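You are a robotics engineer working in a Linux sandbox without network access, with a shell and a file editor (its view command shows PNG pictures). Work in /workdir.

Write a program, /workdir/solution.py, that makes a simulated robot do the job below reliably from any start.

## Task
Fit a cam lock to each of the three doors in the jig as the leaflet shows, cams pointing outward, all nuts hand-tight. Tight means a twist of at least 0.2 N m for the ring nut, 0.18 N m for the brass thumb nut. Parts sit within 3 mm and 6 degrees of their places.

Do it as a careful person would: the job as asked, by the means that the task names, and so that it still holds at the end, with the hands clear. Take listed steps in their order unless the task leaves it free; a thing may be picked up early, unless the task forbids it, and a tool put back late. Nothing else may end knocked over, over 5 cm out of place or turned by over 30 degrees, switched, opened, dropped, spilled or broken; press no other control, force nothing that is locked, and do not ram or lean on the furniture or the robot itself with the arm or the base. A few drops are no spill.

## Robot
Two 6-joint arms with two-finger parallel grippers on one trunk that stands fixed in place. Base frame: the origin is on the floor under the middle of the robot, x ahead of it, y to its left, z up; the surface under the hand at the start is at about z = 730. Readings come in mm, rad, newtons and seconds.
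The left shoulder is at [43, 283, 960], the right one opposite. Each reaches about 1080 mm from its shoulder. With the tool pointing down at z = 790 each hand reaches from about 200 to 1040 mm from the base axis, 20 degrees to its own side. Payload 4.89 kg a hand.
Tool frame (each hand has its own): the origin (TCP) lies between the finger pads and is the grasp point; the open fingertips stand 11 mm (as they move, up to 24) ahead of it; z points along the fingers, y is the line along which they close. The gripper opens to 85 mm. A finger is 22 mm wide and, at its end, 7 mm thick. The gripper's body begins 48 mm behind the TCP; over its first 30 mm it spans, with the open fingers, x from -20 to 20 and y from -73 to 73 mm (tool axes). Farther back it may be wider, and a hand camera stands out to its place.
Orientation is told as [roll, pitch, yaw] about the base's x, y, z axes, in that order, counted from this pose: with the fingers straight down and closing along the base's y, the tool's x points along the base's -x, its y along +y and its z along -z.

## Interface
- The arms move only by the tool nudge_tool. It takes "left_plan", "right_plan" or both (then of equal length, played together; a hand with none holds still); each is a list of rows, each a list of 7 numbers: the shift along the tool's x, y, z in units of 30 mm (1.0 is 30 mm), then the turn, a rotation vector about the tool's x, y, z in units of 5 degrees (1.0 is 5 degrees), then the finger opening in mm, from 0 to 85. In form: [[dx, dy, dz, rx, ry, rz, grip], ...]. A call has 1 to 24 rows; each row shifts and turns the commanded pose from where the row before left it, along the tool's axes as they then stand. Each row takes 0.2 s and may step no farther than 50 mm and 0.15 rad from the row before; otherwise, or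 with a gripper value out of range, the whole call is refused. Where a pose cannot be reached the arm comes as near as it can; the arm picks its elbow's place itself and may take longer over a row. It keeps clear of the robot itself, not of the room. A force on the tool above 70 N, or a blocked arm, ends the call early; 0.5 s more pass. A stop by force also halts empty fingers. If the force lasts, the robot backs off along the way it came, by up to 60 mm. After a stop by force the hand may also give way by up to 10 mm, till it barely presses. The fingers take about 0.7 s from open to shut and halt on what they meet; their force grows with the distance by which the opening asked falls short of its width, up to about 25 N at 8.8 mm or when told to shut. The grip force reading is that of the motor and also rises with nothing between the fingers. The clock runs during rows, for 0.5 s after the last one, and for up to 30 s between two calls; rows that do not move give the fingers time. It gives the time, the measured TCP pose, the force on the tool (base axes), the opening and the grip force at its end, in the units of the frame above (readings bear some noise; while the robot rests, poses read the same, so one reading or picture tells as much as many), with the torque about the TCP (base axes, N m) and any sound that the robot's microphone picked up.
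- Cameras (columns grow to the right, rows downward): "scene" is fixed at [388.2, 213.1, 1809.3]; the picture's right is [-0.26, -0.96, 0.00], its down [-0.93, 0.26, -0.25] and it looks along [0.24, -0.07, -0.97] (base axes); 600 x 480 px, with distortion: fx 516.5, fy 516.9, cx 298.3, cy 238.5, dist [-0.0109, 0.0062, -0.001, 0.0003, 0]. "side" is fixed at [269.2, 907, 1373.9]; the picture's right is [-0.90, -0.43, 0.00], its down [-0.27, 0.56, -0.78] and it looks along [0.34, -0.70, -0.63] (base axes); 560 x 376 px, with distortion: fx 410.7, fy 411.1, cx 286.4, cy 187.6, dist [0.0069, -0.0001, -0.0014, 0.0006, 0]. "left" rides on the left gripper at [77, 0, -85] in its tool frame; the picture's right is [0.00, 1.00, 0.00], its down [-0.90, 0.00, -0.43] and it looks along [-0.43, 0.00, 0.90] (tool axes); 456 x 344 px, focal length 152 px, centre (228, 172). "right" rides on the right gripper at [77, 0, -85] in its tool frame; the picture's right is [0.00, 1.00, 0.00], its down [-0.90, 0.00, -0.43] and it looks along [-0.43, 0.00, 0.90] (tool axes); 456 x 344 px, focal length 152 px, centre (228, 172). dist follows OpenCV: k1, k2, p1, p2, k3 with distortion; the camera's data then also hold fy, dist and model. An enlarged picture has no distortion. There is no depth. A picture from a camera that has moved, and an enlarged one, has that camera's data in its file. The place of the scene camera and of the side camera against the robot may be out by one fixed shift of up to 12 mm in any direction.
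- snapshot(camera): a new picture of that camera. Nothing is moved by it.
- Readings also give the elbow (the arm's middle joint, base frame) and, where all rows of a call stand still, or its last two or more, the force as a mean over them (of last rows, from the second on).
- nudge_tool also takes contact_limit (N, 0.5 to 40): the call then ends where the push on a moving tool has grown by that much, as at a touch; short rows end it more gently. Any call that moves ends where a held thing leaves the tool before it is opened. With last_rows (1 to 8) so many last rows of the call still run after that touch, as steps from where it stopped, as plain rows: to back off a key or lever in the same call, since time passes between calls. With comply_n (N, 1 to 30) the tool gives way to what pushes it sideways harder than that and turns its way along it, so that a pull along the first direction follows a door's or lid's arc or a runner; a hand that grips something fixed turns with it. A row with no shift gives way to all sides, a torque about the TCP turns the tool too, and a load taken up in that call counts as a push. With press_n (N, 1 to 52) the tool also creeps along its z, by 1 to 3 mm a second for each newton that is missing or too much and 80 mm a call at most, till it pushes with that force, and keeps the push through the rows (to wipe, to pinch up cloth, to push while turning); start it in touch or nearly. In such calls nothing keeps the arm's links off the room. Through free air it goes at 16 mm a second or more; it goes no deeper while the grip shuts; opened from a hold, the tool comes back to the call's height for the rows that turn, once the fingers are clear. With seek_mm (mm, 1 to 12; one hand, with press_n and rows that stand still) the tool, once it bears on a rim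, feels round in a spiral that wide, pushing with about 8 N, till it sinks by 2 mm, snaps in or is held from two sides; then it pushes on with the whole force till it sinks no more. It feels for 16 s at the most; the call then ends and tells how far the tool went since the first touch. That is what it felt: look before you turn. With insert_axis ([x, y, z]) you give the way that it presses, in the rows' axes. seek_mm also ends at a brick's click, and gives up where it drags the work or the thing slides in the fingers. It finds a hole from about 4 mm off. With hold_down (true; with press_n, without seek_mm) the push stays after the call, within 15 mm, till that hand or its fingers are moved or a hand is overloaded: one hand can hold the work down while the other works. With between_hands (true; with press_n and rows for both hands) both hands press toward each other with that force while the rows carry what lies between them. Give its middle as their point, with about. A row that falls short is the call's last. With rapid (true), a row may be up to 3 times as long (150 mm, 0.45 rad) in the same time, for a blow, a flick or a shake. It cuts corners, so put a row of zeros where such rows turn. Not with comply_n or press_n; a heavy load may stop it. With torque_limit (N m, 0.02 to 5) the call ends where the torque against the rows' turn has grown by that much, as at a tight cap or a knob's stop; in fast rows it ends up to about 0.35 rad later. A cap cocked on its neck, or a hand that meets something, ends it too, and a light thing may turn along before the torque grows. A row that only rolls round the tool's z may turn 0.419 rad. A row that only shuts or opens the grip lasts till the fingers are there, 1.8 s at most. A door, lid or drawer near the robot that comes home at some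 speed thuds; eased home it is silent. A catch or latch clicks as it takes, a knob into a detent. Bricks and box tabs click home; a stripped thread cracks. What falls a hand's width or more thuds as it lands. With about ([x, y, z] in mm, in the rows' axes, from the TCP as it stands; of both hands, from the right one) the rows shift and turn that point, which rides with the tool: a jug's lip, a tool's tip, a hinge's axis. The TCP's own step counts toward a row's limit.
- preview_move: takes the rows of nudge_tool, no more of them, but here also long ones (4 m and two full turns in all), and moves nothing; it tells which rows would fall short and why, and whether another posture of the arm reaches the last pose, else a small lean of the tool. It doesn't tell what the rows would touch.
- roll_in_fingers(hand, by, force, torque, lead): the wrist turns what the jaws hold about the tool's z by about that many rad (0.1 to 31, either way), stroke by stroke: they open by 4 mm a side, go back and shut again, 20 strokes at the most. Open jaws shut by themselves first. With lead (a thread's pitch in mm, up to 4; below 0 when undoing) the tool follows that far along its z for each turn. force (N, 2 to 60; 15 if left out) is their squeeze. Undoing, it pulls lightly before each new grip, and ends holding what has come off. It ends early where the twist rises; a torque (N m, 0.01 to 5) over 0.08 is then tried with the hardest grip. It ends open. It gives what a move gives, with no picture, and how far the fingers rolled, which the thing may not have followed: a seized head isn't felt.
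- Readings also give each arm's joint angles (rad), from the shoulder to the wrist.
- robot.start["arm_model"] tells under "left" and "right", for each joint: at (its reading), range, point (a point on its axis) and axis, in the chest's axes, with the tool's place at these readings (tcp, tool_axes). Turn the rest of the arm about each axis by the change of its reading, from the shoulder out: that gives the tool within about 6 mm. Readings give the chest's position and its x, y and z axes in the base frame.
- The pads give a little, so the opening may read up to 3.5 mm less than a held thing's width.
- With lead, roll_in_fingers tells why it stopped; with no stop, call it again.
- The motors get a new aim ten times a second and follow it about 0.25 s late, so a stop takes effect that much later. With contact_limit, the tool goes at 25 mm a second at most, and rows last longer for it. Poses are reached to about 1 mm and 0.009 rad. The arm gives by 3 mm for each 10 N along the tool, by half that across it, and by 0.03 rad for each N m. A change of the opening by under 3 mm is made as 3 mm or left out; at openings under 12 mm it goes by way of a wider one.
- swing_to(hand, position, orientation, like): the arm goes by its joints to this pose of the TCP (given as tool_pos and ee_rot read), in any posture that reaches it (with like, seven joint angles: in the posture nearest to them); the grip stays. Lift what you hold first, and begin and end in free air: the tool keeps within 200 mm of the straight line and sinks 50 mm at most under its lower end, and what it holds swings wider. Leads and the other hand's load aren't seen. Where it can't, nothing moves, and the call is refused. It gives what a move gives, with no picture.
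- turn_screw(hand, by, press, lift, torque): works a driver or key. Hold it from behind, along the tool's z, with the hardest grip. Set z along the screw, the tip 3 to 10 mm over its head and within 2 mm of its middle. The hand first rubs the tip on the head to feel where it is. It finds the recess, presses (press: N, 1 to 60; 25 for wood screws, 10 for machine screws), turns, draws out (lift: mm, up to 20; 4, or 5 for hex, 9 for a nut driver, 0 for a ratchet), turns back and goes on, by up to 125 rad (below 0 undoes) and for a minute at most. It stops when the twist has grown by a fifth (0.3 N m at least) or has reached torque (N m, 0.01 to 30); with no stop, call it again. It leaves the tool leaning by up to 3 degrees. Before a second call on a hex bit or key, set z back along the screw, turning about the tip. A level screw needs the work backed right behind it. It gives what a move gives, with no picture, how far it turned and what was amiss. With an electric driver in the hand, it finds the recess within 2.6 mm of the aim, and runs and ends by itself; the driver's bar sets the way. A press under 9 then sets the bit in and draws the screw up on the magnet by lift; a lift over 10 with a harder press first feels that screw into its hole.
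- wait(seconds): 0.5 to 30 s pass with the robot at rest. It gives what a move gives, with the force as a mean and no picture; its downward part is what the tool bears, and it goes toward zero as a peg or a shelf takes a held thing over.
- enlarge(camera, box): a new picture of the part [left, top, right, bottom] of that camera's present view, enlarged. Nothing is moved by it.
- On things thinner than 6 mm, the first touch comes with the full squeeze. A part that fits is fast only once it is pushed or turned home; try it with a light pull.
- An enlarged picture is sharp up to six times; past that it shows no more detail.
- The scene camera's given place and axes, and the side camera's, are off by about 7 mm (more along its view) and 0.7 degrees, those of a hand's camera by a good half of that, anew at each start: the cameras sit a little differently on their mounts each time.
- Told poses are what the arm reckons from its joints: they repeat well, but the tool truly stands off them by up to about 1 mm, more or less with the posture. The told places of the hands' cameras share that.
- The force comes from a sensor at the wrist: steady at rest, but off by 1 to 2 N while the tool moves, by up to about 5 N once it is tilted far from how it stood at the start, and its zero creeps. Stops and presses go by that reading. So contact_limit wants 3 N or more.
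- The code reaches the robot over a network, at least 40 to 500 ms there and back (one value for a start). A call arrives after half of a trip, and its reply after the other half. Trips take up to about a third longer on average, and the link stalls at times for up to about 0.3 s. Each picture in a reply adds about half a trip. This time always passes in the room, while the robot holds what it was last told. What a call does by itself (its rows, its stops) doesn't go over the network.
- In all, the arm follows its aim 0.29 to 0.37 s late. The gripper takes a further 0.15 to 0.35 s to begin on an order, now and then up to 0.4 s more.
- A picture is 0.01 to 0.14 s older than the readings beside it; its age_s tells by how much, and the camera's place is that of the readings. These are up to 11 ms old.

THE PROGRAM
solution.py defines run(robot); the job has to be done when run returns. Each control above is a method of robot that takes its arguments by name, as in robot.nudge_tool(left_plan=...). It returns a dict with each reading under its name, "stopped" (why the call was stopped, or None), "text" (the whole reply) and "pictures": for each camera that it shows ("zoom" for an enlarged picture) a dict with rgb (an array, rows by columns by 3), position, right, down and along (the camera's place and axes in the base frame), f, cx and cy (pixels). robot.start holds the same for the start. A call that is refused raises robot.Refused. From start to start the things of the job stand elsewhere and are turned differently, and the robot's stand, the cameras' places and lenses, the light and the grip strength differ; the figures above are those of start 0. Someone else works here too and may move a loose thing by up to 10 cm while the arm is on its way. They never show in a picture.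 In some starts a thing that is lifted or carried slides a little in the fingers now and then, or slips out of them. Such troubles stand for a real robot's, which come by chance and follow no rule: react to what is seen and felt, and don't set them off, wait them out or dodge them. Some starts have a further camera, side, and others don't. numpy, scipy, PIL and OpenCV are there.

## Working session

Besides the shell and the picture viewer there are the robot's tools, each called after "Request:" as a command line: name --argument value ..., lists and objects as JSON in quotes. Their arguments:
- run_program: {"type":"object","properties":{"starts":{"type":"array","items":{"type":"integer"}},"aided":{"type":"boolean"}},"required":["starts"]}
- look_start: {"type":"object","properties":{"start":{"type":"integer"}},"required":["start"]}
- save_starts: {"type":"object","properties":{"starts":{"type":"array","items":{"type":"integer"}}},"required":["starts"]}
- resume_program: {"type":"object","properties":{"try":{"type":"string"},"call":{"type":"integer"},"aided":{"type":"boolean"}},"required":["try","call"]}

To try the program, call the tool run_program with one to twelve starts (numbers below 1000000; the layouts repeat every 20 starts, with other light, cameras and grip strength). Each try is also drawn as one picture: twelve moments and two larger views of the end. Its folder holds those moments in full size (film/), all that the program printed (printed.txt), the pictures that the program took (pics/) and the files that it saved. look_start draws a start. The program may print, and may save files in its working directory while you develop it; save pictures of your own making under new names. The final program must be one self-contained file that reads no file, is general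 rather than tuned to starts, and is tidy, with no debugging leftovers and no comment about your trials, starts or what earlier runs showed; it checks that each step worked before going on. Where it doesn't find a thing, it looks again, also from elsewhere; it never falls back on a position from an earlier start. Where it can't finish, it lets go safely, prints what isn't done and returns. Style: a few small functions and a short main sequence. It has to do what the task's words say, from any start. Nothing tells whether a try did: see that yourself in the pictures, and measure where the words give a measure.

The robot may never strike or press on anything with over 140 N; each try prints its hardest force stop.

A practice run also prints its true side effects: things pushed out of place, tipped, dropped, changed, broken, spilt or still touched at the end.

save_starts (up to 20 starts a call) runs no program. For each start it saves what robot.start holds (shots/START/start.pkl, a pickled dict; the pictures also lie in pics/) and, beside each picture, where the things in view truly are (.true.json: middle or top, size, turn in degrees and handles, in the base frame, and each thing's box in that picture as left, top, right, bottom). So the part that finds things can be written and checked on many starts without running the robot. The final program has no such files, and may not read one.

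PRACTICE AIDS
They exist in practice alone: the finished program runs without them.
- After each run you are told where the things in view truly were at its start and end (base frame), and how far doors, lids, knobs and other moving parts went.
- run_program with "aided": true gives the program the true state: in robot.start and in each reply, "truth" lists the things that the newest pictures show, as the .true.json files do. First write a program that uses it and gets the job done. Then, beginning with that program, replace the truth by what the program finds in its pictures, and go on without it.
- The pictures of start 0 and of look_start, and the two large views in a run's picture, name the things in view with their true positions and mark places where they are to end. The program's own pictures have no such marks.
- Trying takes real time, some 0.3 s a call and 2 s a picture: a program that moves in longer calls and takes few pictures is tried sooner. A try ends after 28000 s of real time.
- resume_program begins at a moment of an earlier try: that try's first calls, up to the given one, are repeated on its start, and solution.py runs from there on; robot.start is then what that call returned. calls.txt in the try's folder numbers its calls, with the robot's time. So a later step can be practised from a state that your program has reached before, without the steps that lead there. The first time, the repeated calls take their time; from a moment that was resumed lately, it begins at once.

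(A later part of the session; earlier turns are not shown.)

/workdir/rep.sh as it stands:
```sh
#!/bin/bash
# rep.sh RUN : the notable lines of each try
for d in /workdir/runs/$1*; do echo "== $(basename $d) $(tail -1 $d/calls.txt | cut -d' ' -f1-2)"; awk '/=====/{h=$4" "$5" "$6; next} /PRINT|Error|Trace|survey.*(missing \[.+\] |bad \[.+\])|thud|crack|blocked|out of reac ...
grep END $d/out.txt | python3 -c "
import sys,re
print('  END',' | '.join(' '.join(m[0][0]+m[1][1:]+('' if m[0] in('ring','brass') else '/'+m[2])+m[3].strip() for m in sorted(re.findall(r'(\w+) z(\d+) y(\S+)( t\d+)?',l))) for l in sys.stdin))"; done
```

Request:
run_program --starts '[110,111,112,113,114,115,116,117,118,119,123,124]' --aided true

```text
start 110: the program ran to its end; ended at 5609 s after 4284 calls; force stops 0; side effects: none; picture: runs/023_start110/film.png
truly, at the start (base frame, mm): door jig middle [717.0, 60.0, 742.0], turned -90.0 degrees; lock barrel middle [754.0, -101.0, 751.0], turned -105.0 degrees; red pigeonhole door middle [738.0, 394.0, 752.0], turned -86.0 degrees; lock cam middle [746.0, -168.0, 749.0], turned -90.0 degrees; lock barrel middle [812.0, -199.0, 760.0], turned 83.0 degrees; yellow pigeonhole door middle [744.0, 306.0, 752.0], turned -86.0 degrees; lock cam middle [746.0, -230.0, 749.0], turned -90.0 degrees; lock barrel middle [834.0, -92.0, 739.0], turned 172.0 degrees; blue pigeonhole door middle [731.0, 482.0, 752.0], turned -86.0 degrees; lock cam middle [746.0, -292.0, 749.0], turned -90.0 degrees; ring nut middle [687.0, -149.0, 742.0], turned 35.0 degrees; brass thumb nut middle [603.0, -179.0, 744.0], turned 126.0 degrees; ring nut middle [687.0, -222.0, 742.0], turned -178.0 degrees; brass thumb nut middle [638.0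, -238.0, 744.0], turned -49.0 degrees; ring nut middle [799.0, -335.0, 741.0], turned -7.0 degrees; brass thumb nut middle [650.0, -335.0, 741.0], turned 122.0 degrees
truly, at the end (base frame, mm): door jig middle [717.0, 60.0, 742.0], turned -90.0 degrees; lock barrel middle [740.0, -116.0, 739.0], turned -56.0 degrees; red pigeonhole door middle [738.0, 394.0, 752.0], turned -86.0 degrees; lock cam middle [746.0, -168.0, 749.0], turned -89.0 degrees; lock barrel middle [681.0, 160.0, 768.0], turned 87.0 degrees; yellow pigeonhole door middle [744.0, 306.0, 752.0], turned -86.0 degrees; lock cam middle [746.0, -230.0, 749.0], turned -90.0 degrees; lock barrel middle [680.0, 60.0, 768.0], turned 91.0 degrees; blue pigeonhole door middle [731.0, 482.0, 752.0], turned -86.0 degrees; lock cam middle [746.0, -292.0, 749.0], turned -90.0 degrees; ring nut middle [687.0, -149.0, 742.0], turned 35.0 degrees; brass thumb nut middle [603.0, -179.0, 744.0], turned 126.0 degrees; ring nut middle [687.0, -222.0, 742.0], turned -178.0 degrees; brass thumb nut middle [638.0, -238.0, 744.0], turned -49.0 degrees; ring nut middle [799.0, -335.0, 740.0], turned -7.0 degrees; brass thumb nut middle [650.0, -335.0, 741.0], turned 122.0 degrees

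start 111: the program ran to its end; ended at 2996 s after 1902 calls; force stops 0; side effects: none; picture: runs/023_start111/film.png
truly, at the start (base frame, mm): door jig middle [643.0, 154.0, 742.0], turned -86.0 degrees; lock barrel middle [708.0, -79.0, 760.0], turned -87.0 degrees; red pigeonhole door middle [574.0, 478.0, 752.0], turned -99.0 degrees; lock cam middle [647.0, -82.0, 749.0], turned -87.0 degrees; lock barrel middle [711.0, -141.0, 760.0], turned -87.0 degrees; yellow pigeonhole door middle [560.0, 392.0, 752.0], turned -99.0 degrees; lock cam middle [651.0, -144.0, 749.0], turned -87.0 degrees; lock barrel middle [715.0, -202.0, 760.0], turned -87.0 degrees; blue pigeonhole door middle [587.0, 565.0, 752.0], turned -99.0 degrees; lock cam middle [654.0, -206.0, 749.0], turned -87.0 degrees; ring nut middle [580.0, -61.0, 742.0], turned 142.0 degrees; brass thumb nut middle [513.0, -42.0, 738.0], turned 81.0 degrees; ring nut middle [582.0, -147.0, 742.0], turned -87.0 degrees; brass thumb nut middle [527.0, -150.0, 744.0], turned -87.0 degrees; ring nut middle [575.0, -199.0, 742.0], turned 68.0 degrees; brass thumb nut middle [492.0, -197.0, 740.0], turned 144.0 degrees
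truly, at the end (base frame, mm): door jig middle [643.0, 154.0, 742.0], turned -86.0 degrees; lock barrel middle [601.0, 252.0, 768.0], turned -87.0 degrees; red pigeonhole door middle [636.0, 254.0, 756.0], turned -87.0 degrees; lock cam middle [600.0, 52.0, 775.0], turned -85.0 degrees; lock barrel middle [614.0, 52.0, 768.0], turned -87.0 degrees; yellow pigeonhole door middle [643.0, 154.0, 756.0], turned -87.0 degrees; lock cam middle [594.0, 151.0, 775.0], turned -86.0 degrees; lock barrel middle [607.0, 152.0, 768.0], turned -86.0 degrees; blue pigeonhole door middle [649.0, 54.0, 756.0], turned -87.0 degrees; lock cam middle [587.0, 251.0, 775.0], turned -87.0 degrees; ring nut middle [601.0, 252.0, 765.0], turned -178.0 degrees; brass thumb nut middle [607.0, 152.0, 785.0], turned 54.0 degrees; ring nut middle [607.0, 152.0, 765.0], turned 3.0 degrees; brass thumb nut middle [601.0, 252.0, 785.0], turned -43.0 degrees; ring nut middle [614.0, 52.0, 765.0], turned 105.0 degrees; brass thumb nut middle [614.0, 52.0, 785.0], turned -116.0 degrees

start 112: the program ran to its end; ended at 4785 s after 3013 calls; force stops 0; side effects: none; picture: runs/023_start112/film.png
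truly, at the start (base frame, mm): door jig middle [617.0, 60.0, 742.0], turned -90.0 degrees; lock barrel middle [746.0, -83.0, 738.0], turned -56.0 degrees; red pigeonhole door middle [625.0, 398.0, 752.0], turned -95.0 degrees; lock cam middle [646.0, -168.0, 749.0], turned -90.0 degrees; lock barrel middle [711.0, -192.0, 760.0], turned 71.0 degrees; yellow pigeonhole door middle [618.0, 310.0, 752.0], turned -95.0 degrees; lock cam middle [646.0, -230.0, 749.0], turned -90.0 degrees; lock barrel middle [610.0, -367.0, 739.0], turned -172.0 degrees; blue pigeonhole door middle [633.0, 485.0, 752.0], turned -95.0 degrees; lock cam middle [646.0, -292.0, 749.0], turned -90.0 degrees; ring nut middle [503.0, -96.0, 734.0], turned 170.0 degrees; brass thumb nut middle [522.0, -168.0, 744.0], turned -90.0 degrees; ring nut middle [577.0, -230.0, 742.0], turned -90.0 degrees; brass thumb nut middle [522.0, -230.0, 744.0], turned -90.0 degrees; ring nut middle [678.0, -339.0, 739.0], turned -35.0 degrees; brass thumb nut middle [532.0, -315.0, 744.0], turned -146.0 degrees
truly, at the end (base frame, mm): door jig middle [617.0, 60.0, 742.0], turned -90.0 degrees; lock barrel middle [580.0, -40.0, 768.0], turned 94.0 degrees; red pigeonhole door middle [617.0, 160.0, 756.0], turned -91.0 degrees; lock cam middle [646.0, -168.0, 749.0], turned -90.0 degrees; lock barrel middle [582.0, 160.0, 768.0], turned 90.0 degrees; yellow pigeonhole door middle [617.0, 60.0, 756.0], turned -90.0 degrees; lock cam middle [646.0, -230.0, 749.0], turned -90.0 degrees; lock barrel middle [582.0, 60.0, 768.0], turned -90.0 degrees; blue pigeonhole door middle [616.0, -39.0, 756.0], turned -90.0 degrees; lock cam middle [646.0, -292.0, 749.0], turned -90.0 degrees; ring nut middle [503.0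, -96.0, 734.0], turned 170.0 degrees; brass thumb nut middle [522.0, -168.0, 744.0], turned -90.0 degrees; ring nut middle [582.0, 60.0, 765.0], turned -17.0 degrees; brass thumb nut middle [522.0, -230.0, 744.0], turned -90.0 degrees; ring nut middle [582.0, 160.0, 765.0], turned 57.0 degrees; brass thumb nut middle [532.0, -315.0, 744.0], turned -146.0 degrees

start 113: the program ran to its end; ended at 2133 s after 1222 calls; force stops 0; side effects: none; picture: runs/023_start113/film.png
truly, at the start (base frame, mm): door jig middle [644.0, 214.0, 742.0], turned -86.0 degrees; lock barrel middle [707.0, -18.0, 760.0], turned -90.0 degrees; red pigeonhole door middle [572.0, 547.0, 752.0], turned -80.0 degrees; lock cam middle [646.0, -18.0, 749.0], turned -90.0 degrees; lock barrel middle [687.0, 50.0, 748.0], turned 16.0 degrees; yellow pigeonhole door middle [587.0, 461.0, 752.0], turned -80.0 degrees; lock cam middle [646.0, -80.0, 749.0], turned -90.0 degrees; lock barrel middle [641.0, -213.0, 738.0], turned -102.0 degrees; blue pigeonhole door middle [557.0, 634.0, 752.0], turned -80.0 degrees; lock cam middle [646.0, -142.0, 749.0], turned -90.0 degrees; ring nut middle [577.0, 9.0, 742.0], turned -15.0 degrees; brass thumb nut middle [509.0, -6.0, 744.0], turned -95.0 degrees; ring nut middle [577.0, -80.0, 742.0], turned -90.0 degrees; brass thumb nut middle [525.0, -94.0, 744.0], turned -55.0 degrees; ring nut middle [726.0, -112.0, 742.0], turned -114.0 degrees; brass thumb nut middle [508.0, -165.0, 744.0], turned 163.0 degrees
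truly, at the end (base frame, mm): door jig middle [644.0, 214.0, 742.0], turned -86.0 degrees; lock barrel middle [601.0, 312.0, 768.0], turned -87.0 degrees; red pigeonhole door middle [637.0, 314.0, 756.0], turned -87.0 degrees; lock cam middle [587.0, 311.0, 775.0], turned -87.0 degrees; lock barrel middle [609.0, 212.0, 768.0], turned -88.0 degrees; yellow pigeonhole door middle [644.0, 214.0, 756.0], turned -87.0 degrees; lock cam middle [595.0, 212.0, 775.0], turned -88.0 degrees; lock barrel middle [615.0, 112.0, 768.0], turned -89.0 degrees; blue pigeonhole door middle [650.0, 114.0, 756.0], turned -87.0 degrees; lock cam middle [601.0, 111.0, 775.0], turned -89.0 degrees; ring nut middle [615.0, 112.0, 765.0], turned 45.0 degrees; brass thumb nut middle [601.0, 312.0, 785.0], turned -10.0 degrees; ring nut middle [609.0, 212.0, 765.0], turned -16.0 degrees; brass thumb nut middle [609.0, 212.0, 785.0], turned 9.0 degrees; ring nut middle [601.0, 312.0, 765.0], turned -44.0 degrees; brass thumb nut middle [615.0, 112.0, 785.0], turned -124.0 degrees

start 114: the program ran to its end; ended at 5578 s after 3650 calls; force stops 0; side effects: none; picture: runs/023_start114/film.png
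truly, at the start (base frame, mm): door jig middle [646.0, 219.0, 742.0], turned -94.0 degrees; lock barrel middle [712.0, 48.0, 748.0], turned 172.0 degrees; red pigeonhole door middle [595.0, 541.0, 752.0], turned -100.0 degrees; lock cam middle [645.0, -22.0, 749.0], turned -91.0 degrees; lock barrel middle [698.0, -32.0, 760.0], turned -82.0 degrees; yellow pigeonhole door middle [580.0, 454.0, 752.0], turned -100.0 degrees; lock cam middle [644.0, -84.0, 749.0], turned -91.0 degrees; lock barrel middle [546.0, -220.0, 739.0], turned -171.0 degrees; blue pigeonhole door middle [610.0, 627.0, 752.0], turned -100.0 degrees; lock cam middle [643.0, -146.0, 749.0], turned -91.0 degrees; ring nut middle [576.0, -21.0, 742.0], turned -91.0 degrees; brass thumb nut middle [523.0, 48.0, 736.0], turned 124.0 degrees; ring nut middle [575.0, -83.0, 742.0], turned -91.0 degrees; brass thumb nut middle [520.0, -83.0, 744.0], turned -91.0 degrees; ring nut middle [728.0, -179.0, 741.0], turned -170.0 degrees; brass thumb nut middle [590.0, -190.0, 740.0], turned -169.0 degrees
truly, at the end (base frame, mm): door jig middle [646.0, 219.0, 742.0], turned -94.0 degrees; lock barrel middle [712.0, 48.0, 748.0], turned 172.0 degrees; red pigeonhole door middle [595.0, 541.0, 752.0], turned -100.0 degrees; lock cam middle [645.0, -22.0, 749.0], turned -91.0 degrees; lock barrel middle [618.0, 322.0, 768.0], turned -95.0 degrees; yellow pigeonhole door middle [580.0, 454.0, 752.0], turned -100.0 degrees; lock cam middle [644.0, -84.0, 749.0], turned -91.0 degrees; lock barrel middle [610.0, 222.0, 768.0], turned 85.0 degrees; blue pigeonhole door middle [610.0, 627.0, 752.0], turned -100.0 degrees; lock cam middle [643.0, -146.0, 749.0], turned -91.0 degrees; ring nut middle [576.0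, -21.0, 742.0], turned -91.0 degrees; brass thumb nut middle [523.0, 48.0, 736.0], turned 124.0 degrees; ring nut middle [575.0, -83.0, 742.0], turned -91.0 degrees; brass thumb nut middle [520.0, -83.0, 744.0], turned -91.0 degrees; ring nut middle [728.0, -179.0, 741.0], turned -170.0 degrees; brass thumb nut middle [590.0, -190.0, 740.0], turned -169.0 degrees

start 115: the program ran to its end; ended at 1465 s after 889 calls; force stops 0; side effects: none; picture: runs/023_start115/film.png
truly, at the start (base frame, mm): door jig middle [617.0, 160.0, 742.0], turned -90.0 degrees; lock barrel middle [664.0, -19.0, 739.0], turned -174.0 degrees; red pigeonhole door middle [628.0, 491.0, 752.0], turned -99.0 degrees; lock cam middle [647.0, -80.0, 749.0], turned -93.0 degrees; lock barrel middle [704.0, -145.0, 760.0], turned -93.0 degrees; yellow pigeonhole door middle [614.0, 404.0, 752.0], turned -99.0 degrees; lock cam middle [643.0, -141.0, 749.0], turned -93.0 degrees; lock barrel middle [703.0, -222.0, 760.0], turned -57.0 degrees; blue pigeonhole door middle [643.0, 577.0, 752.0], turned -99.0 degrees; lock cam middle [640.0, -203.0, 749.0], turned -93.0 degrees; ring nut middle [578.0, -76.0, 742.0], turned -93.0 degrees; brass thumb nut middle [523.0, -73.0, 744.0], turned -93.0 degrees; ring nut middle [568.0, -177.0, 742.0], turned -117.0 degrees; brass thumb nut middle [508.0, 3.0, 736.0], turned 37.0 degrees; ring nut middle [484.0, -120.0, 740.0], turned 148.0 degrees; brass thumb nut middle [583.0, -222.0, 744.0], turned 175.0 degrees
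truly, at the end (base frame, mm): door jig middle [617.0, 160.0, 742.0], turned -90.0 degrees; lock barrel middle [581.0, 61.0, 768.0], turned -90.0 degrees; red pigeonhole door middle [617.0, 260.0, 756.0], turned -90.0 degrees; lock cam middle [647.0, -80.0, 749.0], turned -93.0 degrees; lock barrel middle [581.0, 161.0, 768.0], turned -90.0 degrees; yellow pigeonhole door middle [617.0, 160.0, 756.0], turned -91.0 degrees; lock cam middle [643.0, -142.0, 749.0], turned -93.0 degrees; lock barrel middle [582.0, 260.0, 768.0], turned -90.0 degrees; blue pigeonhole door middle [617.0, 61.0, 756.0], turned -90.0 degrees; lock cam middle [640.0, -203.0, 749.0], turned -93.0 degrees; ring nut middle [582.0, 260.0, 765.0], turned 12.0 degrees; brass thumb nut middle [523.0, -73.0, 744.0], turned -93.0 degrees; ring nut middle [581.0, 161.0, 765.0], turned -65.0 degrees; brass thumb nut middle [508.0, 3.0, 736.0], turned 37.0 degrees; ring nut middle [484.0, -120.0, 740.0], turned 147.0 degrees; brass thumb nut middle [583.0, -222.0, 744.0], turned 175.0 degrees

start 116: the program ran to its end; ended at 6986 s after 5244 calls; force stops 0; side effects: none; picture: runs/023_start116/film.png
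truly, at the start (base frame, mm): door jig middle [561.0, 149.0, 742.0], turned -150.0 degrees; lock barrel middle [707.0, -68.0, 760.0], turned -90.0 degrees; red pigeonhole door middle [583.0, 484.0, 752.0], turned -96.0 degrees; lock cam middle [646.0, -68.0, 749.0], turned -90.0 degrees; lock barrel middle [615.0, 6.0, 739.0], turned -10.0 degrees; yellow pigeonhole door middle [574.0, 396.0, 752.0], turned -96.0 degrees; lock cam middle [646.0, -130.0, 749.0], turned -90.0 degrees; lock barrel middle [482.0, -266.0, 739.0], turned 172.0 degrees; blue pigeonhole door middle [592.0, 571.0, 752.0], turned -96.0 degrees; lock cam middle [646.0, -192.0, 749.0], turned -90.0 degrees; ring nut middle [577.0, -68.0, 742.0], turned -90.0 degrees; brass thumb nut middle [517.0, -57.0, 744.0], turned -156.0 degrees; ring nut middle [577.0, -130.0, 742.0], turned -90.0 degrees; brass thumb nut middle [522.0, -130.0, 744.0], turned -90.0 degrees; ring nut middle [547.0, -183.0, 742.0], turned 24.0 degrees; brass thumb nut middle [741.0, -213.0, 738.0], turned -36.0 degrees
truly, at the end (base frame, mm): door jig middle [561.0, 149.0, 742.0], turned -150.0 degrees; lock barrel middle [629.0, 230.0, 768.0], turned 32.0 degrees; red pigeonhole door middle [647.0, 199.0, 756.0], turned -151.0 degrees; lock cam middle [646.0, -68.0, 749.0], turned -90.0 degrees; lock barrel middle [543.0, 179.0, 768.0], turned -150.0 degrees; yellow pigeonhole door middle [561.0, 148.0, 756.0], turned -150.0 degrees; lock cam middle [646.0, -130.0, 749.0], turned -90.0 degrees; lock barrel middle [456.0, 130.0, 768.0], turned 30.0 degrees; blue pigeonhole door middle [474.0, 99.0, 756.0], turned -150.0 degrees; lock cam middle [646.0, -192.0, 749.0], turned -90.0 degrees; ring nut middle [577.0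, -68.0, 742.0], turned -90.0 degrees; brass thumb nut middle [517.0, -57.0, 744.0], turned -156.0 degrees; ring nut middle [543.0, 179.0, 765.0], turned -4.0 degrees; brass thumb nut middle [522.0, -130.0, 744.0], turned -90.0 degrees; ring nut middle [629.0, 230.0, 765.0], turned 134.0 degrees; brass thumb nut middle [741.0, -213.0, 738.0], turned -36.0 degrees

start 117: the program ran to its end; ended at 7 s after 4 calls; force stops 0; side effects: none; picture: runs/023_start117/film.png
truly, at the start (base frame, mm): door jig middle [610.0, 166.0, 742.0], turned -2.0 degrees; lock barrel middle [722.0, 55.0, 738.0], turned 76.0 degrees; red pigeonhole door middle [638.0, 549.0, 752.0], turned -93.0 degrees; lock cam middle [696.0, -18.0, 749.0], turned -90.0 degrees; lock barrel middle [757.0, -80.0, 760.0], turned -90.0 degrees; yellow pigeonhole door middle [634.0, 461.0, 752.0], turned -93.0 degrees; lock cam middle [696.0, -80.0, 749.0], turned -90.0 degrees; lock barrel middle [766.0, -220.0, 739.0], turned 7.0 degrees; blue pigeonhole door middle [643.0, 637.0, 752.0], turned -93.0 degrees; lock cam middle [696.0, -142.0, 749.0], turned -90.0 degrees; ring nut middle [554.0, 52.0, 734.0], turned -178.0 degrees; brass thumb nut middle [556.0, -60.0, 744.0], turned -160.0 degrees; ring nut middle [627.0, -80.0, 742.0], turned -90.0 degrees; brass thumb nut middle [578.0, -111.0, 744.0], turned -69.0 degrees; ring nut middle [774.0, -33.0, 742.0], turned 110.0 degrees; brass thumb nut middle [548.0, -171.0, 744.0], turned -3.0 degrees
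truly, at the end (base frame, mm): door jig middle [610.0, 166.0, 742.0], turned -2.0 degrees; lock barrel middle [722.0, 55.0, 738.0], turned 76.0 degrees; red pigeonhole door middle [638.0, 549.0, 752.0], turned -93.0 degrees; lock cam middle [696.0, -18.0, 749.0], turned -90.0 degrees; lock barrel middle [757.0, -80.0, 760.0], turned -90.0 degrees; yellow pigeonhole door middle [634.0, 461.0, 752.0], turned -93.0 degrees; lock cam middle [696.0, -80.0, 749.0], turned -90.0 degrees; lock barrel middle [766.0, -220.0, 739.0], turned 7.0 degrees; blue pigeonhole door middle [643.0, 637.0, 752.0], turned -93.0 degrees; lock cam middle [696.0, -142.0, 749.0], turned -90.0 degrees; ring nut middle [554.0, 52.0, 734.0], turned -178.0 degrees; brass thumb nut middle [556.0, -60.0, 744.0], turned -160.0 degrees; ring nut middle [627.0, -80.0, 742.0], turned -90.0 degrees; brass thumb nut middle [578.0, -111.0, 744.0], turned -69.0 degrees; ring nut middle [774.0, -33.0, 742.0], turned 110.0 degrees; brass thumb nut middle [548.0, -171.0, 744.0], turned -3.0 degrees

start 118: the program ran to its end; ended at 4108 s after 2122 calls; force stops 0; side effects: none; picture: runs/023_start118/film.png
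truly, at the start (base frame, mm): door jig middle [633.0, 163.0, 742.0], turned -9.0 degrees; lock barrel middle [757.0, -118.0, 760.0], turned -90.0 degrees; red pigeonhole door middle [666.0, 438.0, 752.0], turned -73.0 degrees; lock cam middle [696.0, -118.0, 749.0], turned -90.0 degrees; lock barrel middle [757.0, -180.0, 760.0], turned -90.0 degrees; yellow pigeonhole door middle [692.0, 353.0, 752.0], turned -73.0 degrees; lock cam middle [696.0, -180.0, 749.0], turned -90.0 degrees; lock barrel middle [824.0, -280.0, 738.0], turned 164.0 degrees; blue pigeonhole door middle [641.0, 522.0, 752.0], turned -73.0 degrees; lock cam middle [696.0, -242.0, 749.0], turned -90.0 degrees; ring nut middle [631.0, -60.0, 734.0], turned -27.0 degrees; brass thumb nut middle [689.0, -42.0, 736.0], turned 177.0 degrees; ring nut middle [627.0, -180.0, 742.0], turned -90.0 degrees; brass thumb nut middle [567.0, -166.0, 744.0], turned -171.0 degrees; ring nut middle [704.0, -286.0, 740.0], turned 177.0 degrees; brass thumb nut middle [617.0, -262.0, 744.0], turned -64.0 degrees
truly, at the end (base frame, mm): door jig middle [633.0, 163.0, 742.0], turned -9.0 degrees; lock barrel middle [628.0, 127.0, 768.0], turned -8.0 degrees; red pigeonhole door middle [535.0, 178.0, 756.0], turned -10.0 degrees; lock cam middle [527.0, 129.0, 775.0], turned -10.0 degrees; lock barrel middle [726.0, 113.0, 768.0], turned -65.0 degrees; yellow pigeonhole door middle [633.0, 163.0, 756.0], turned -9.0 degrees; lock cam middle [626.0, 113.0, 775.0], turned -8.0 degrees; lock barrel middle [529.0, 143.0, 768.0], turned 170.0 degrees; blue pigeonhole door middle [732.0, 148.0, 756.0], turned -10.0 degrees; lock cam middle [713.0, 107.0, 775.0], turned -65.0 degrees; ring nut middle [726.0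, 113.0, 765.0], turned -88.0 degrees; brass thumb nut middle [689.0, -42.0, 736.0], turned 177.0 degrees; ring nut middle [628.0, 127.0, 765.0], turned 3.0 degrees; brass thumb nut middle [698.0, 18.0, 736.0], turned -118.0 degrees; ring nut middle [529.0, 143.0, 765.0], turned 165.0 degrees; brass thumb nut middle [726.0, 113.0, 785.0], turned -46.0 degrees

start 119: the program ran to its end; ended at 2080 s after 1257 calls; force stops 0; side effects: none; picture: runs/023_start119/film.png
truly, at the start (base frame, mm): door jig middle [717.0, 160.0, 742.0], turned -90.0 degrees; lock barrel middle [811.0, -73.0, 760.0], turned -89.0 degrees; red pigeonhole door middle [701.0, 479.0, 752.0], turned -87.0 degrees; lock cam middle [750.0, -74.0, 749.0], turned -89.0 degrees; lock barrel middle [725.0, -6.0, 748.0], turned -61.0 degrees; yellow pigeonhole door middle [706.0, 391.0, 752.0], turned -87.0 degrees; lock cam middle [751.0, -136.0, 749.0], turned -89.0 degrees; lock barrel middle [774.0, -269.0, 738.0], turned 106.0 degrees; blue pigeonhole door middle [696.0, 567.0, 752.0], turned -87.0 degrees; lock cam middle [752.0, -198.0, 749.0], turned -89.0 degrees; ring nut middle [681.0, -75.0, 742.0], turned -89.0 degrees; brass thumb nut middle [610.0, -58.0, 744.0], turned 104.0 degrees; ring nut middle [682.0, -137.0, 742.0], turned -89.0 degrees; brass thumb nut middle [627.0, -138.0, 744.0], turned -89.0 degrees; ring nut middle [804.0, -194.0, 742.0], turned 178.0 degrees; brass thumb nut middle [651.0, -194.0, 744.0], turned -115.0 degrees
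truly, at the end (base frame, mm): door jig middle [717.0, 160.0, 742.0], turned -90.0 degrees; lock barrel middle [681.0, 160.0, 768.0], turned -91.0 degrees; red pigeonhole door middle [716.0, 260.0, 756.0], turned -91.0 degrees; lock cam middle [667.0, 260.0, 775.0], turned -92.0 degrees; lock barrel middle [681.0, 260.0, 768.0], turned 88.0 degrees; yellow pigeonhole door middle [717.0, 160.0, 756.0], turned -91.0 degrees; lock cam middle [667.0, 61.0, 775.0], turned -91.0 degrees; lock barrel middle [681.0, 61.0, 768.0], turned -91.0 degrees; blue pigeonhole door middle [716.0, 60.0, 756.0], turned -91.0 degrees; lock cam middle [667.0, 160.0, 775.0], turned -90.0 degrees; ring nut middle [681.0, 260.0, 765.0], turned 11.0 degrees; brass thumb nut middle [681.0, 260.0, 785.0], turned -176.0 degrees; ring nut middle [681.0, 160.0, 765.0], turned -5.0 degrees; brass thumb nut middle [681.0, 160.0, 785.0], turned -21.0 degrees; ring nut middle [681.0, 61.0, 765.0], turned -1.0 degrees; brass thumb nut middle [681.0, 61.0, 785.0], turned -20.0 degrees

start 123: the program ran to its end; ended at 5730 s after 3767 calls; force stops 0; side effects: none; picture: runs/023_start123/film.png
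truly, at the start (base frame, mm): door jig middle [667.0, 160.0, 742.0], turned -90.0 degrees; lock barrel middle [745.0, -66.0, 760.0], turned -89.0 degrees; red pigeonhole door middle [653.0, 494.0, 752.0], turned -98.0 degrees; lock cam middle [684.0, -67.0, 749.0], turned -89.0 degrees; lock barrel middle [662.0, -1.0, 751.0], turned 85.0 degrees; yellow pigeonhole door middle [640.0, 407.0, 752.0], turned -98.0 degrees; lock cam middle [685.0, -129.0, 749.0], turned -89.0 degrees; lock barrel middle [574.0, -266.0, 739.0], turned -176.0 degrees; blue pigeonhole door middle [665.0, 581.0, 752.0], turned -98.0 degrees; lock cam middle [687.0, -191.0, 749.0], turned -89.0 degrees; ring nut middle [615.0, -69.0, 742.0], turned -89.0 degrees; brass thumb nut middle [560.0, -70.0, 744.0], turned -89.0 degrees; ring nut middle [616.0, -131.0, 742.0], turned -89.0 degrees; brass thumb nut middle [561.0, -132.0, 744.0], turned -89.0 degrees; ring nut middle [767.0, -232.0, 740.0], turned -80.0 degrees; brass thumb nut middle [705.0, -237.0, 738.0], turned 120.0 degrees
truly, at the end (base frame, mm): door jig middle [667.0, 160.0, 742.0], turned -90.0 degrees; lock barrel middle [631.0, 260.0, 768.0], turned -91.0 degrees; red pigeonhole door middle [667.0, 260.0, 756.0], turned -91.0 degrees; lock cam middle [617.0, 261.0, 775.0], turned -92.0 degrees; lock barrel middle [632.0, 160.0, 768.0], turned -91.0 degrees; yellow pigeonhole door middle [667.0, 160.0, 756.0], turned -91.0 degrees; lock cam middle [618.0, 160.0, 775.0], turned -90.0 degrees; lock barrel middle [631.0, 60.0, 768.0], turned 89.0 degrees; blue pigeonhole door middle [667.0, 60.0, 756.0], turned -91.0 degrees; lock cam middle [617.0, 60.0, 775.0], turned -90.0 degrees; ring nut middle [631.0, 260.0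, 765.0], turned 14.0 degrees; brass thumb nut middle [631.0, 260.0, 785.0], turned -11.0 degrees; ring nut middle [632.0, 160.0, 765.0], turned -4.0 degrees; brass thumb nut middle [632.0, 160.0, 785.0], turned -25.0 degrees; ring nut middle [631.0, 60.0, 765.0], turned 31.0 degrees; brass thumb nut middle [631.0, 60.0, 785.0], turned -94.0 degrees

start 124: the program ran to its end; ended at 4143 s after 2782 calls; force stops 0; side effects: none; picture: runs/023_start124/film.png
truly, at the start (base frame, mm): door jig middle [667.0, 210.0, 742.0], turned -90.0 degrees; lock barrel middle [757.0, -18.0, 760.0], turned -90.0 degrees; red pigeonhole door middle [640.0, 547.0, 752.0], turned -103.0 degrees; lock cam middle [696.0, -18.0, 749.0], turned -90.0 degrees; lock barrel middle [757.0, -80.0, 760.0], turned -90.0 degrees; yellow pigeonhole door middle [621.0, 461.0, 752.0], turned -103.0 degrees; lock cam middle [696.0, -80.0, 749.0], turned -90.0 degrees; lock barrel middle [821.0, -163.0, 739.0], turned -87.0 degrees; blue pigeonhole door middle [660.0, 633.0, 752.0], turned -103.0 degrees; lock cam middle [696.0, -142.0, 749.0], turned -90.0 degrees; ring nut middle [555.0, 63.0, 734.0], turned -109.0 degrees; brass thumb nut middle [611.0, -13.0, 744.0], turned 177.0 degrees; ring nut middle [609.0, -91.0, 742.0], turned -88.0 degrees; brass thumb nut middle [563.0, -68.0, 744.0], turned 14.0 degrees; ring nut middle [588.0, -186.0, 740.0], turned 106.0 degrees; brass thumb nut middle [572.0, -142.0, 744.0], turned -90.0 degrees
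truly, at the end (base frame, mm): door jig middle [667.0, 210.0, 742.0], turned -90.0 degrees; lock barrel middle [631.0, 310.0, 768.0], turned -90.0 degrees; red pigeonhole door middle [640.0, 547.0, 752.0], turned -103.0 degrees; lock cam middle [696.0, -18.0, 749.0], turned -90.0 degrees; lock barrel middle [630.0, 210.0, 768.0], turned -91.0 degrees; yellow pigeonhole door middle [621.0, 461.0, 752.0], turned -103.0 degrees; lock cam middle [696.0, -80.0, 749.0], turned -90.0 degrees; lock barrel middle [821.0, -163.0, 739.0], turned -87.0 degrees; blue pigeonhole door middle [660.0, 633.0, 752.0], turned -103.0 degrees; lock cam middle [696.0, -142.0, 749.0], turned -90.0 degrees; ring nut middle [555.0, 63.0, 734.0], turned -109.0 degrees; brass thumb nut middle [611.0, -13.0, 744.0], turned 177.0 degrees; ring nut middle [609.0, -91.0, 742.0], turned -88.0 degrees; brass thumb nut middle [563.0, -68.0, 744.0], turned 14.0 degrees; ring nut middle [588.0, -186.0, 740.0], turned 105.0 degrees; brass thumb nut middle [572.0, -142.0, 744.0], turned -90.0 degrees
```

```bash
cd /workdir; ./rep.sh 023 125 5
```

```text
== 023_start110 4284 5609.3
[] 266 388 survey 13 missing ['cam'] bad ['ring nut [ 735.6 -228.   752.7] t87.5 y0.4 | true d[-48.6   6.  -10.7] y-178.0 t0'
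[lock barrel 0] 273 396 the lock barrel is not where it was seen.
[lock barrel 0] 509 687 survey 13 missing ['cam'] bad ['ring nut [ 735.6 -228.   753.5] t92.5 y-4.1 | true d[-48.6   6.  -11.
[lock barrel 1] 557 775 the right arm was stopped in row 4 the held thing left the tool.
[lock barrel 1] 790 1049 survey 12 missing ['cam'] bad ['ring nut [ 735.6 -227.9  753.5] t92.4 y-3.9 | true d[-48.6   5.9 -11
  END b68/-3 | b68/1 | 
== 023_start111 1902 2996.1
[] 259 360 survey 14 missing ['cam'] bad ['ring nut [640.2 -79.7 752.6] t94.3 y2.4 | true d[-60.2  18.7 -10.6] y142.0 t0', 'l
[lock barrel 0] 266 368 the lock barrel is not where it was seen.
[lock barrel 0] 497 676 survey 14 missing ['cam'] bad ['ring nut [640.  -79.6 753.5] t85.6 y7.6 | true d[-60.   18.6 -11.5] y
[lock barrel 0] 503 686 the lock barrel is not where it was seen.
[lock barrel 0] 738 1012 survey 14 missing ['cam'] bad ['ring nut [640.4 -79.6 753.7] t94.3 y2.5 | true d[-60.4  18.6 -11.7] 
  END b68/-1 b85 c75/-1 d56/-1 r65 | b68/0 b85 c75/0 d56/-1 r65 | b68/-1 b85 c75/1 d56/-1 r65
== 023_start112 3013 4784.5
[] 252 428 survey 13 missing ['cam'] bad ['ring nut [ 635.4 -289.6  752.1] t88.4 y0.7 | true d[ 42.6 -49.4 -13.1] y-35.0 t21'
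[lock barrel 0] 260 444 the lock barrel is not where it was seen.
[lock barrel 0] 474 784 survey 13 missing ['cam'] bad ['ring nut [ 634.8 -289.6  754.1] t88.4 y0.7 | true d[ 43.2 -49.4 -15.1
[lock barrel 0] 481 800 the lock barrel is not where it was seen.
[lock barrel 0] 704 1142 survey 13 missing ['cam'] bad ['ring nut [ 635.  -227.9  753.9] t89.1 y1.1 | true d[-58.   -2.1 -11.
  END b68/0 d56/-1 r65 | b68/0 d56/0 r65 | b68/4 d56/0
== 023_start113 1222 2133.1
[] 250 360 survey 14 missing ['cam'] bad ['ring nut [631.3 -76.6 753.2] t98.9 y-0.5 | true d[-54.3  -3.4 -11.2] y-90.0 t0', '
[ring nut 1] 595 976 the ring nut is not where it was seen.
[ring nut 1] 644 1016 survey 8 missing [] bad ['ring nut [631.2 -76.6 753.2] t98.9 y-0.6 | true d[-54.2  -3.4 -11.2] y-90.0 t
[ring nut 2] 736 1203 the ring nut is not where it was seen.
[thumb nut 2] 1219 2132 All three locks are fitted.
  END b68/-1 b85 c75/-1 d56/-1 r65 | b68/-2 b85 c75/-2 d56/-1 r65 | b68/-3 b85 c75/-3 d56/-1 r65
== 023_start114 3650 5577.6
[] 44 80 survey 15 missing [] bad ['ring nut [715.4  11.8 752.8] t92.6 y-5.0 | true d[-139.4  -32.8  -10.8] y-91.0 t0', 'ring
[lock barrel 0] 51 98 the lock barrel is not where it was seen.
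[lock barrel 0] 74 114 survey 15 missing [] bad ['ring nut [715.4  11.8 753.2] t92.6 y-5.1 | true d[-139.4  -32.8  -11.2] y-9
[lock barrel 0] 80 135 the lock barrel is not where it was seen.
[lock barrel 0] 119 151 survey 15 missing [] bad ['ring nut [711.3  39.9 752.4] t87.2 y83.3 | true d[-135.3  -60.9  -10.4] y-
  END b68/-1 | b68/-1 | 
== 023_start115 889 1464.8
[] 46 85 survey 15 missing [] bad ['ring nut [733.  -58.4 752.7] t87.0 y83.4 | true d[-155.   -17.6  -10.7] y-93.0 t0']
[ring nut 2] 446 889 the ring nut is not where it was seen.
[ring nut 2] 463 906 survey 7 missing [] bad ['ring nut [ 723.8 -227.6  754.2] t86.8 y84.9 | true d[-239.8  107.6  -14.2] y14
[ring nut 2] 469 923 the ring nut is not where it was seen.
[ring nut 2] 487 940 survey 7 missing [] bad ['ring nut [904.2 -96.8 752.8] t95.2 y-20.7 | true d[-323.2  257.8   12.2] y-65.
  END b68/0 d56/0 r65 | b68/0 d56/-1 r65 | b68/0 d56/0
== 023_start116 5244 6986.1
[] 233 320 survey 12 missing ['cam'] bad ['ring nut [634.7 -69.7 752. ] t87.5 y2.1 | true d[-57.7   1.7 -10. ] y-90.0 t0', 'r
[lock barrel 0] 240 329 the lock barrel is not where it was seen.
[lock barrel 0] 457 617 survey 12 missing ['cam'] bad ['ring nut [634.2 -69.8 753.9] t87.5 y2.1 | true d[-57.2   1.8 -11.9] y
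[lock barrel 1] 493 678 the lock barrel is not where it was seen.
[lock barrel 1] 704 962 survey 12 missing ['cam'] bad ['ring nut [634.1 -69.8 753.8] t87.5 y2.1 | true d[-57.1   1.8 -11.8] y
  END b68/2 d56/-1 r65 | b68/0 d56/0 r65 | b68/0 d56/0
== 023_start117 4 7.2
[] 4 7 Stopped: the jig was not found. Not done: lock barrel 1, lock barrel 2, lock barrel 3, door 1, door 2, door 3, ring nu
[] 4 7 Traceback (most recent call last):
[] KeyError: 'bench'
  END 
== 023_start118 2122 4108.2
[] 260 410 survey 14 missing ['cam'] bad ['ring nut [ 683.8 -116.   752.2] t84.9 y2.7 | true d[-52.8  56.  -18.2] y-27.0 t0',
[lock barrel 2] 267 418 the lock barrel is not where it was seen.
[lock barrel 2] 504 807 survey 14 missing ['cam'] bad ['ring nut [ 682.9 -115.4  754.9] t85.0 y2.9 | true d[-51.9  55.4 -20.9
[lock barrel 0] 590 970 the right arm was stopped in row 6 the held thing left the tool.
[lock barrel 0] 705 1124 survey 13 missing [] bad ['ring nut [ 682.9 -115.4  754.9] t84.9 y3.0 | true d[-51.9  55.4 -20.9] y-
  END b68/-1 c75/-1t5 d56/-1 r65 | b68/1 c75/1t4 d56/0 r65 | b68/-56 b85 c75/-56 d56/-1 r65
== 023_start119 1257 2080.1
[lock barrel 0] 81 145 the left arm was stopped in row 9 the held thing left the tool.
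[lock barrel 2] 263 431 the lock barrel is not on its seat.
[ring nut 2] 562 963 the right arm was stopped in row 7 the held thing left the tool.
[ring nut 2] 596 1013 the right arm was stopped in row 22 the held thing left the tool.
[ring nut 2] 629 1028 survey 7 missing [] bad ['ring nut [636.2 348.7 762.7] t87.7 y3.5 | true d[ 44.8 -89.7   2.3] y12.0 t0'
  END b68/-2 b85 c75/-2 d56/-1 r65 | b68/-1 b85 c75/0 d56/-1 r65 | b68/-1 b85 c75/-1 d56/-1 r65
== 023_start123 3767 5729.8
[] 262 370 survey 13 missing ['cam'] bad ['ring nut [672.7 -65.5 752.1] t93.5 y-1.4 | true d[-57.7  -3.5 -10.1] y-89.0 t0', '
[lock barrel 0] 269 380 the lock barrel is not where it was seen.
[lock barrel 0] 506 704 survey 13 missing ['cam'] bad ['ring nut [672.2 -65.4 753.4] t86.5 y2.6 | true d[-57.2  -3.6 -11.4] y
[lock barrel 0] 512 713 the lock barrel is not where it was seen.
[lock barrel 0] 752 1052 survey 13 missing ['cam'] bad ['ring nut [ 673.5 -126.8  753.6] t96.7 y-4.6 | true d[-57.5  -4.2 -11
  END b68/-1 b85 c75/-2 d56/-1 r65 | b68/-1 b85 c75/0 d56/-1 r65 | b68/-1 b85 c75/0 d56/-1 r65
== 023_start124 2782 4143.2
[] 261 384 survey 14 missing ['cam'] bad ['ring nut [ 782.5 -159.7  752.4] t87.3 y80.5 | true d[-173.5   68.7  -10.4] y-88.0 
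[lock barrel 2] 336 506 the lock barrel is not where it was seen.
[lock barrel 2] 530 779 survey 13 missing [] bad ['ring nut [ 782.5 -160.   752.8] t87.4 y84.2 | true d[-173.5   69.   -10.8]
[lock barrel 2] 536 786 the lock barrel is not where it was seen.
[lock barrel 2] 772 1108 survey 12 missing ['cam'] bad ['ring nut [ 782.5 -160.4  752.5] t87.3 y81.1 | true d[-173.5   69.4  
  END b68/0 | b68/-1 | 
```

```bash
cd /workdir && ls && wc -l src/*.py && cat src/e_parts.py
```

```text
__pycache__
build.sh
dev.py
dev_collect.py
ds.py
e1.py
ed.py
hm.py
listt.py
meas.py
mont.py
off.py
old
pics
reach.py
rep.sh
runs
shots
solution.py
src
start0
t1.py
t10.py
t11.py
t12.py
t13.py
t14.py
t15.py
t16.py
t17.py
t18.py
t19.py
t2.py
t20.py
t21.py
t22.py
t2s.py
t3.py
t4.py
t5.py
t6.py
t7.py
t8.py
t9.py
tmp
vt.py
vw.py
x1.py
x2.py
x3.py
x4.py
x5.py
   87 src/a_head.py
   39 src/b_cam.py
  270 src/c_vision.py
  157 src/d_arm.py
  119 src/e_parts.py
  289 src/f_bench.py
  128 src/g_grasp.py
  110 src/h_fit.py
   95 src/h_nuts.py
   99 src/i_main.py
 1393 total


# ---------------------------------------------------------------- the things of the job

def turns(tilts, step, spins=(0,)):
    """Turns that tip the z axis by these angles to all sides, step apart, each with these spins (degrees)."""
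    return [turn(*heading(side) * tip * DEG) @ turn(z=spin * DEG) for tip in tilts for spin in spins
            for side in np.linspace(0, 2 * np.pi, int(360 * np.sin(tip * DEG) / step) + 1, endpoint=False)]


def level(spins):
    return turns([0], 1, spins)


@dataclass(eq=False)
class Kind:
    """A kind of part. Its frame lies in its foot, with z up and x across the faces by which it is gripped."""
    name: str
    shape: Shape
    turns: list         # the ways it may lie
    width: float        # between the gripped faces
    period: int         # degrees between equal grips about its axis
    tips: float         # height of the fingertips over its foot
    symmetry: int       # degrees between the ways in which it fits its seat
    seat: tuple         # its place in the frame of a pocket
    near: float         # the least support in close views
    far: float          # the least support in a view from afar


BARREL = Kind('lock barrel', Shape([[disc(9, 0), disc(11.5, 2), disc(11.5, 4)],
                                    [disc(9, 4, flat=8), disc(9, 23.5, flat=8), disc(7.5, 25, flat=6.5)],
                                    [oblong(7.5, 7.5, 25), oblong(7.5, 7.5, 32)],
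                                    [disc(2.9, 32, 16), disc(2.9, 42.5, 16), disc(2, 44, 16)]]),
              level(range(0, 180, 15)) + turns([18, 35, 52, 67, 83, 98], 9), 16, 180, 7, 180, (0, 0, -4), .22, .28)
DOOR = Kind('door', Shape([[oblong(58, 120, 0), oblong(58, 120, 10)]],
                          tops=[disc(9.35, 10, flat=8.35) - [0, 36, 0]], spacing=2.),
            level(range(0, 360, 4)), 58, 180, 2, 360, (0, 36, 0), .35, .3)
RING = Kind('ring nut', Shape([[disc(15, 0, 6), disc(15, 9, 6)]], tops=[disc(9.45, 9)], bottoms=[disc(9.45, 0)]),
            turns([0, 15, 30, 45, 90], 15, range(0, 60, 12)), 26, 60, 2, 15, (0, 0, 10), .32, .43)
CAM = Kind('cam', Shape([rounded(20, 20, 8, 2.1), rounded(14, 30, 3, 1, y=-23)],
                        tops=[oblong(8.6, 8.6, 8), oblong(12.6, 27, 3.01, y=-23.8)], bottoms=[oblong(8.6, 8.6, 0)]),
           level(range(0, 360, 6)), 20, 180, .5, 360, (0, 0, 21), .31, .43)
THUMB = Kind('thumb nut', Shape([[disc(12.2, 0), disc(13, 12)]], tops=[disc(3.3, 12, 16)], bottoms=[disc(3.3, 0, 16)]),
             turns([0, 15, 30, 45, 60, 75, 90], 15), 26, 45, 2.5, 15, (0, 0, 29), .32, .3)

STATIONS = (-100., 0., 100.)
JIG = Shape([], tops=[line for x in STATIONS for line in (oblong(30, 30, .5, x, 22), oblong(50, 8, .5, x, -72),
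                                                          disc(13.2, 0) + [x, -36, 0])], spacing=2.)
JIG_BLOCKS = ([oblong(310, 156, 0)] + [oblong(28, 7, 5, x, 64) for x in STATIONS]
              + [oblong(6, 14, 5, x + a, b) for x in STATIONS for a in (-33, 33) for b in (-50, 50)])
MAT = Shape([], tops=[oblong(240, 200, 0)], spacing=4.)
LEAFLET = Shape([], tops=[oblong(420, 297, 0, y=148.5)], spacing=6.)


@dataclass(eq=False)
class Part:
    kind: Kind
    pose: np.ndarray
    hue: float = None       # of a door

    @property
    def middle(self):
        return apply(self.pose, self.kind.shape.middle)

    @property
    def points(self):
        return apply(self.pose, self.kind.shape.points)

    @property
    def planes(self):
        return self.kind.shape.planes(self.pose)


def best_fit(shape, views, guesses, others=(), reach=.4, **how):
    """The best of the refined guesses, and its support."""
    poses = [refine(shape, views, guess, others=others, **how) for guess in guesses]
    return max(((pose, support(shape, views, pose, others, reach)) for pose in poses), key=lambda fit: fit[1])


def locate(kind, views, centre, extent, others=()):
    """The part of this kind that close views show near centre, or None."""
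    cell = 2. if kind is DOOR else 1.4
    guesses = search(kind.shape, views, kind.turns, centre, extent, cell, 8)
    if kind in (DOOR, CAM):     # it may have fallen on something
        tipped = [tip @ turn(z=yaw(guess) + spin) for tip in turns([10, 20, 30], 10) for guess in guesses[:1] for spin in (0, np.pi)]
        guesses += search(kind.shape, views, tipped, centre, extent, cell, 3)
    pose, backing = best_fit(kind.shape, views, guesses, others, reaches=(2 * cell, 1.5 * cell, 1, .7, .5, .4))
    if kind is BARREL:
        pose, backing = best_fit(kind.shape, views, [pose @ spin for spin in level(range(0, 180, 30))], others,
                                 reaches=(1, .7, .5, .4))
    return Part(kind, pose) if backing > kind.near else None


def recognise(kind, view, spot):
    """The part of this kind that a view from afar shows at the spot, and its support."""
    hues, saturations = view.colours_at(spot, 10)
    brass, steel = np.mean((np.abs(hues - 45) < 15) & (saturations > .5)), np.mean(saturations < .3)
    if (brass if kind is THUMB else steel) < .3:
        return None, 0.
    extent, crowd, fits = min(.8 * kind.shape.radius, 20), view.crowding(spot), []
    for guess in search(kind.shape, [view], kind.turns, spot, (extent, extent, 0), count=12 if kind is BARREL else 6):
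        pose, backing = best_fit(kind.shape, [view], [guess], reach=.6, spread=(3, 3, 3, .1, .1, .3), reaches=(2.5, 2, 1.5, 1, .7))
        if kind is BARREL:
            axis = view.project(apply(pose, np.outer([5, 15, 25, 35], UP)))
            backing = np.sqrt(backing * np.clip(ndimage.map_coordinates(crowd, axis.T[::-1], order=1), 0, .45).mean())
        fits.append((Part(kind, pose), backing))
    return max(fits, key=lambda fit: fit[1])


def square_turn(view, pose):
    """By how much a barrel's square is turned from this pose: the turn at which its edges run most crisply along it."""
    grey, eye = blur(view.rgb.mean(2), .8), unit(view.pose[:2, 3] - pose[:2, 3])
    strips = np.stack(np.meshgrid(np.arange(3.2, 4.8, .05), np.arange(-2.9, 2.9, .1), (25, 32), indexing='ij'), -1)

    def crispness(side):
        pixels = np.moveaxis(view.project(apply(side, strips)), -1, 0)
        return (np.diff(ndimage.map_coordinates(grey, pixels[::-1], order=1).mean(1), axis=0) ** 2).sum()
    sides = [side for side in pose @ level(range(0, 360, 90)) if side[:2, 0] @ eye > .55]
    return max(np.arange(-8, 8, .25) * DEG, key=lambda angle: sum(crispness(side @ turn(z=angle)) for side in sides))
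```

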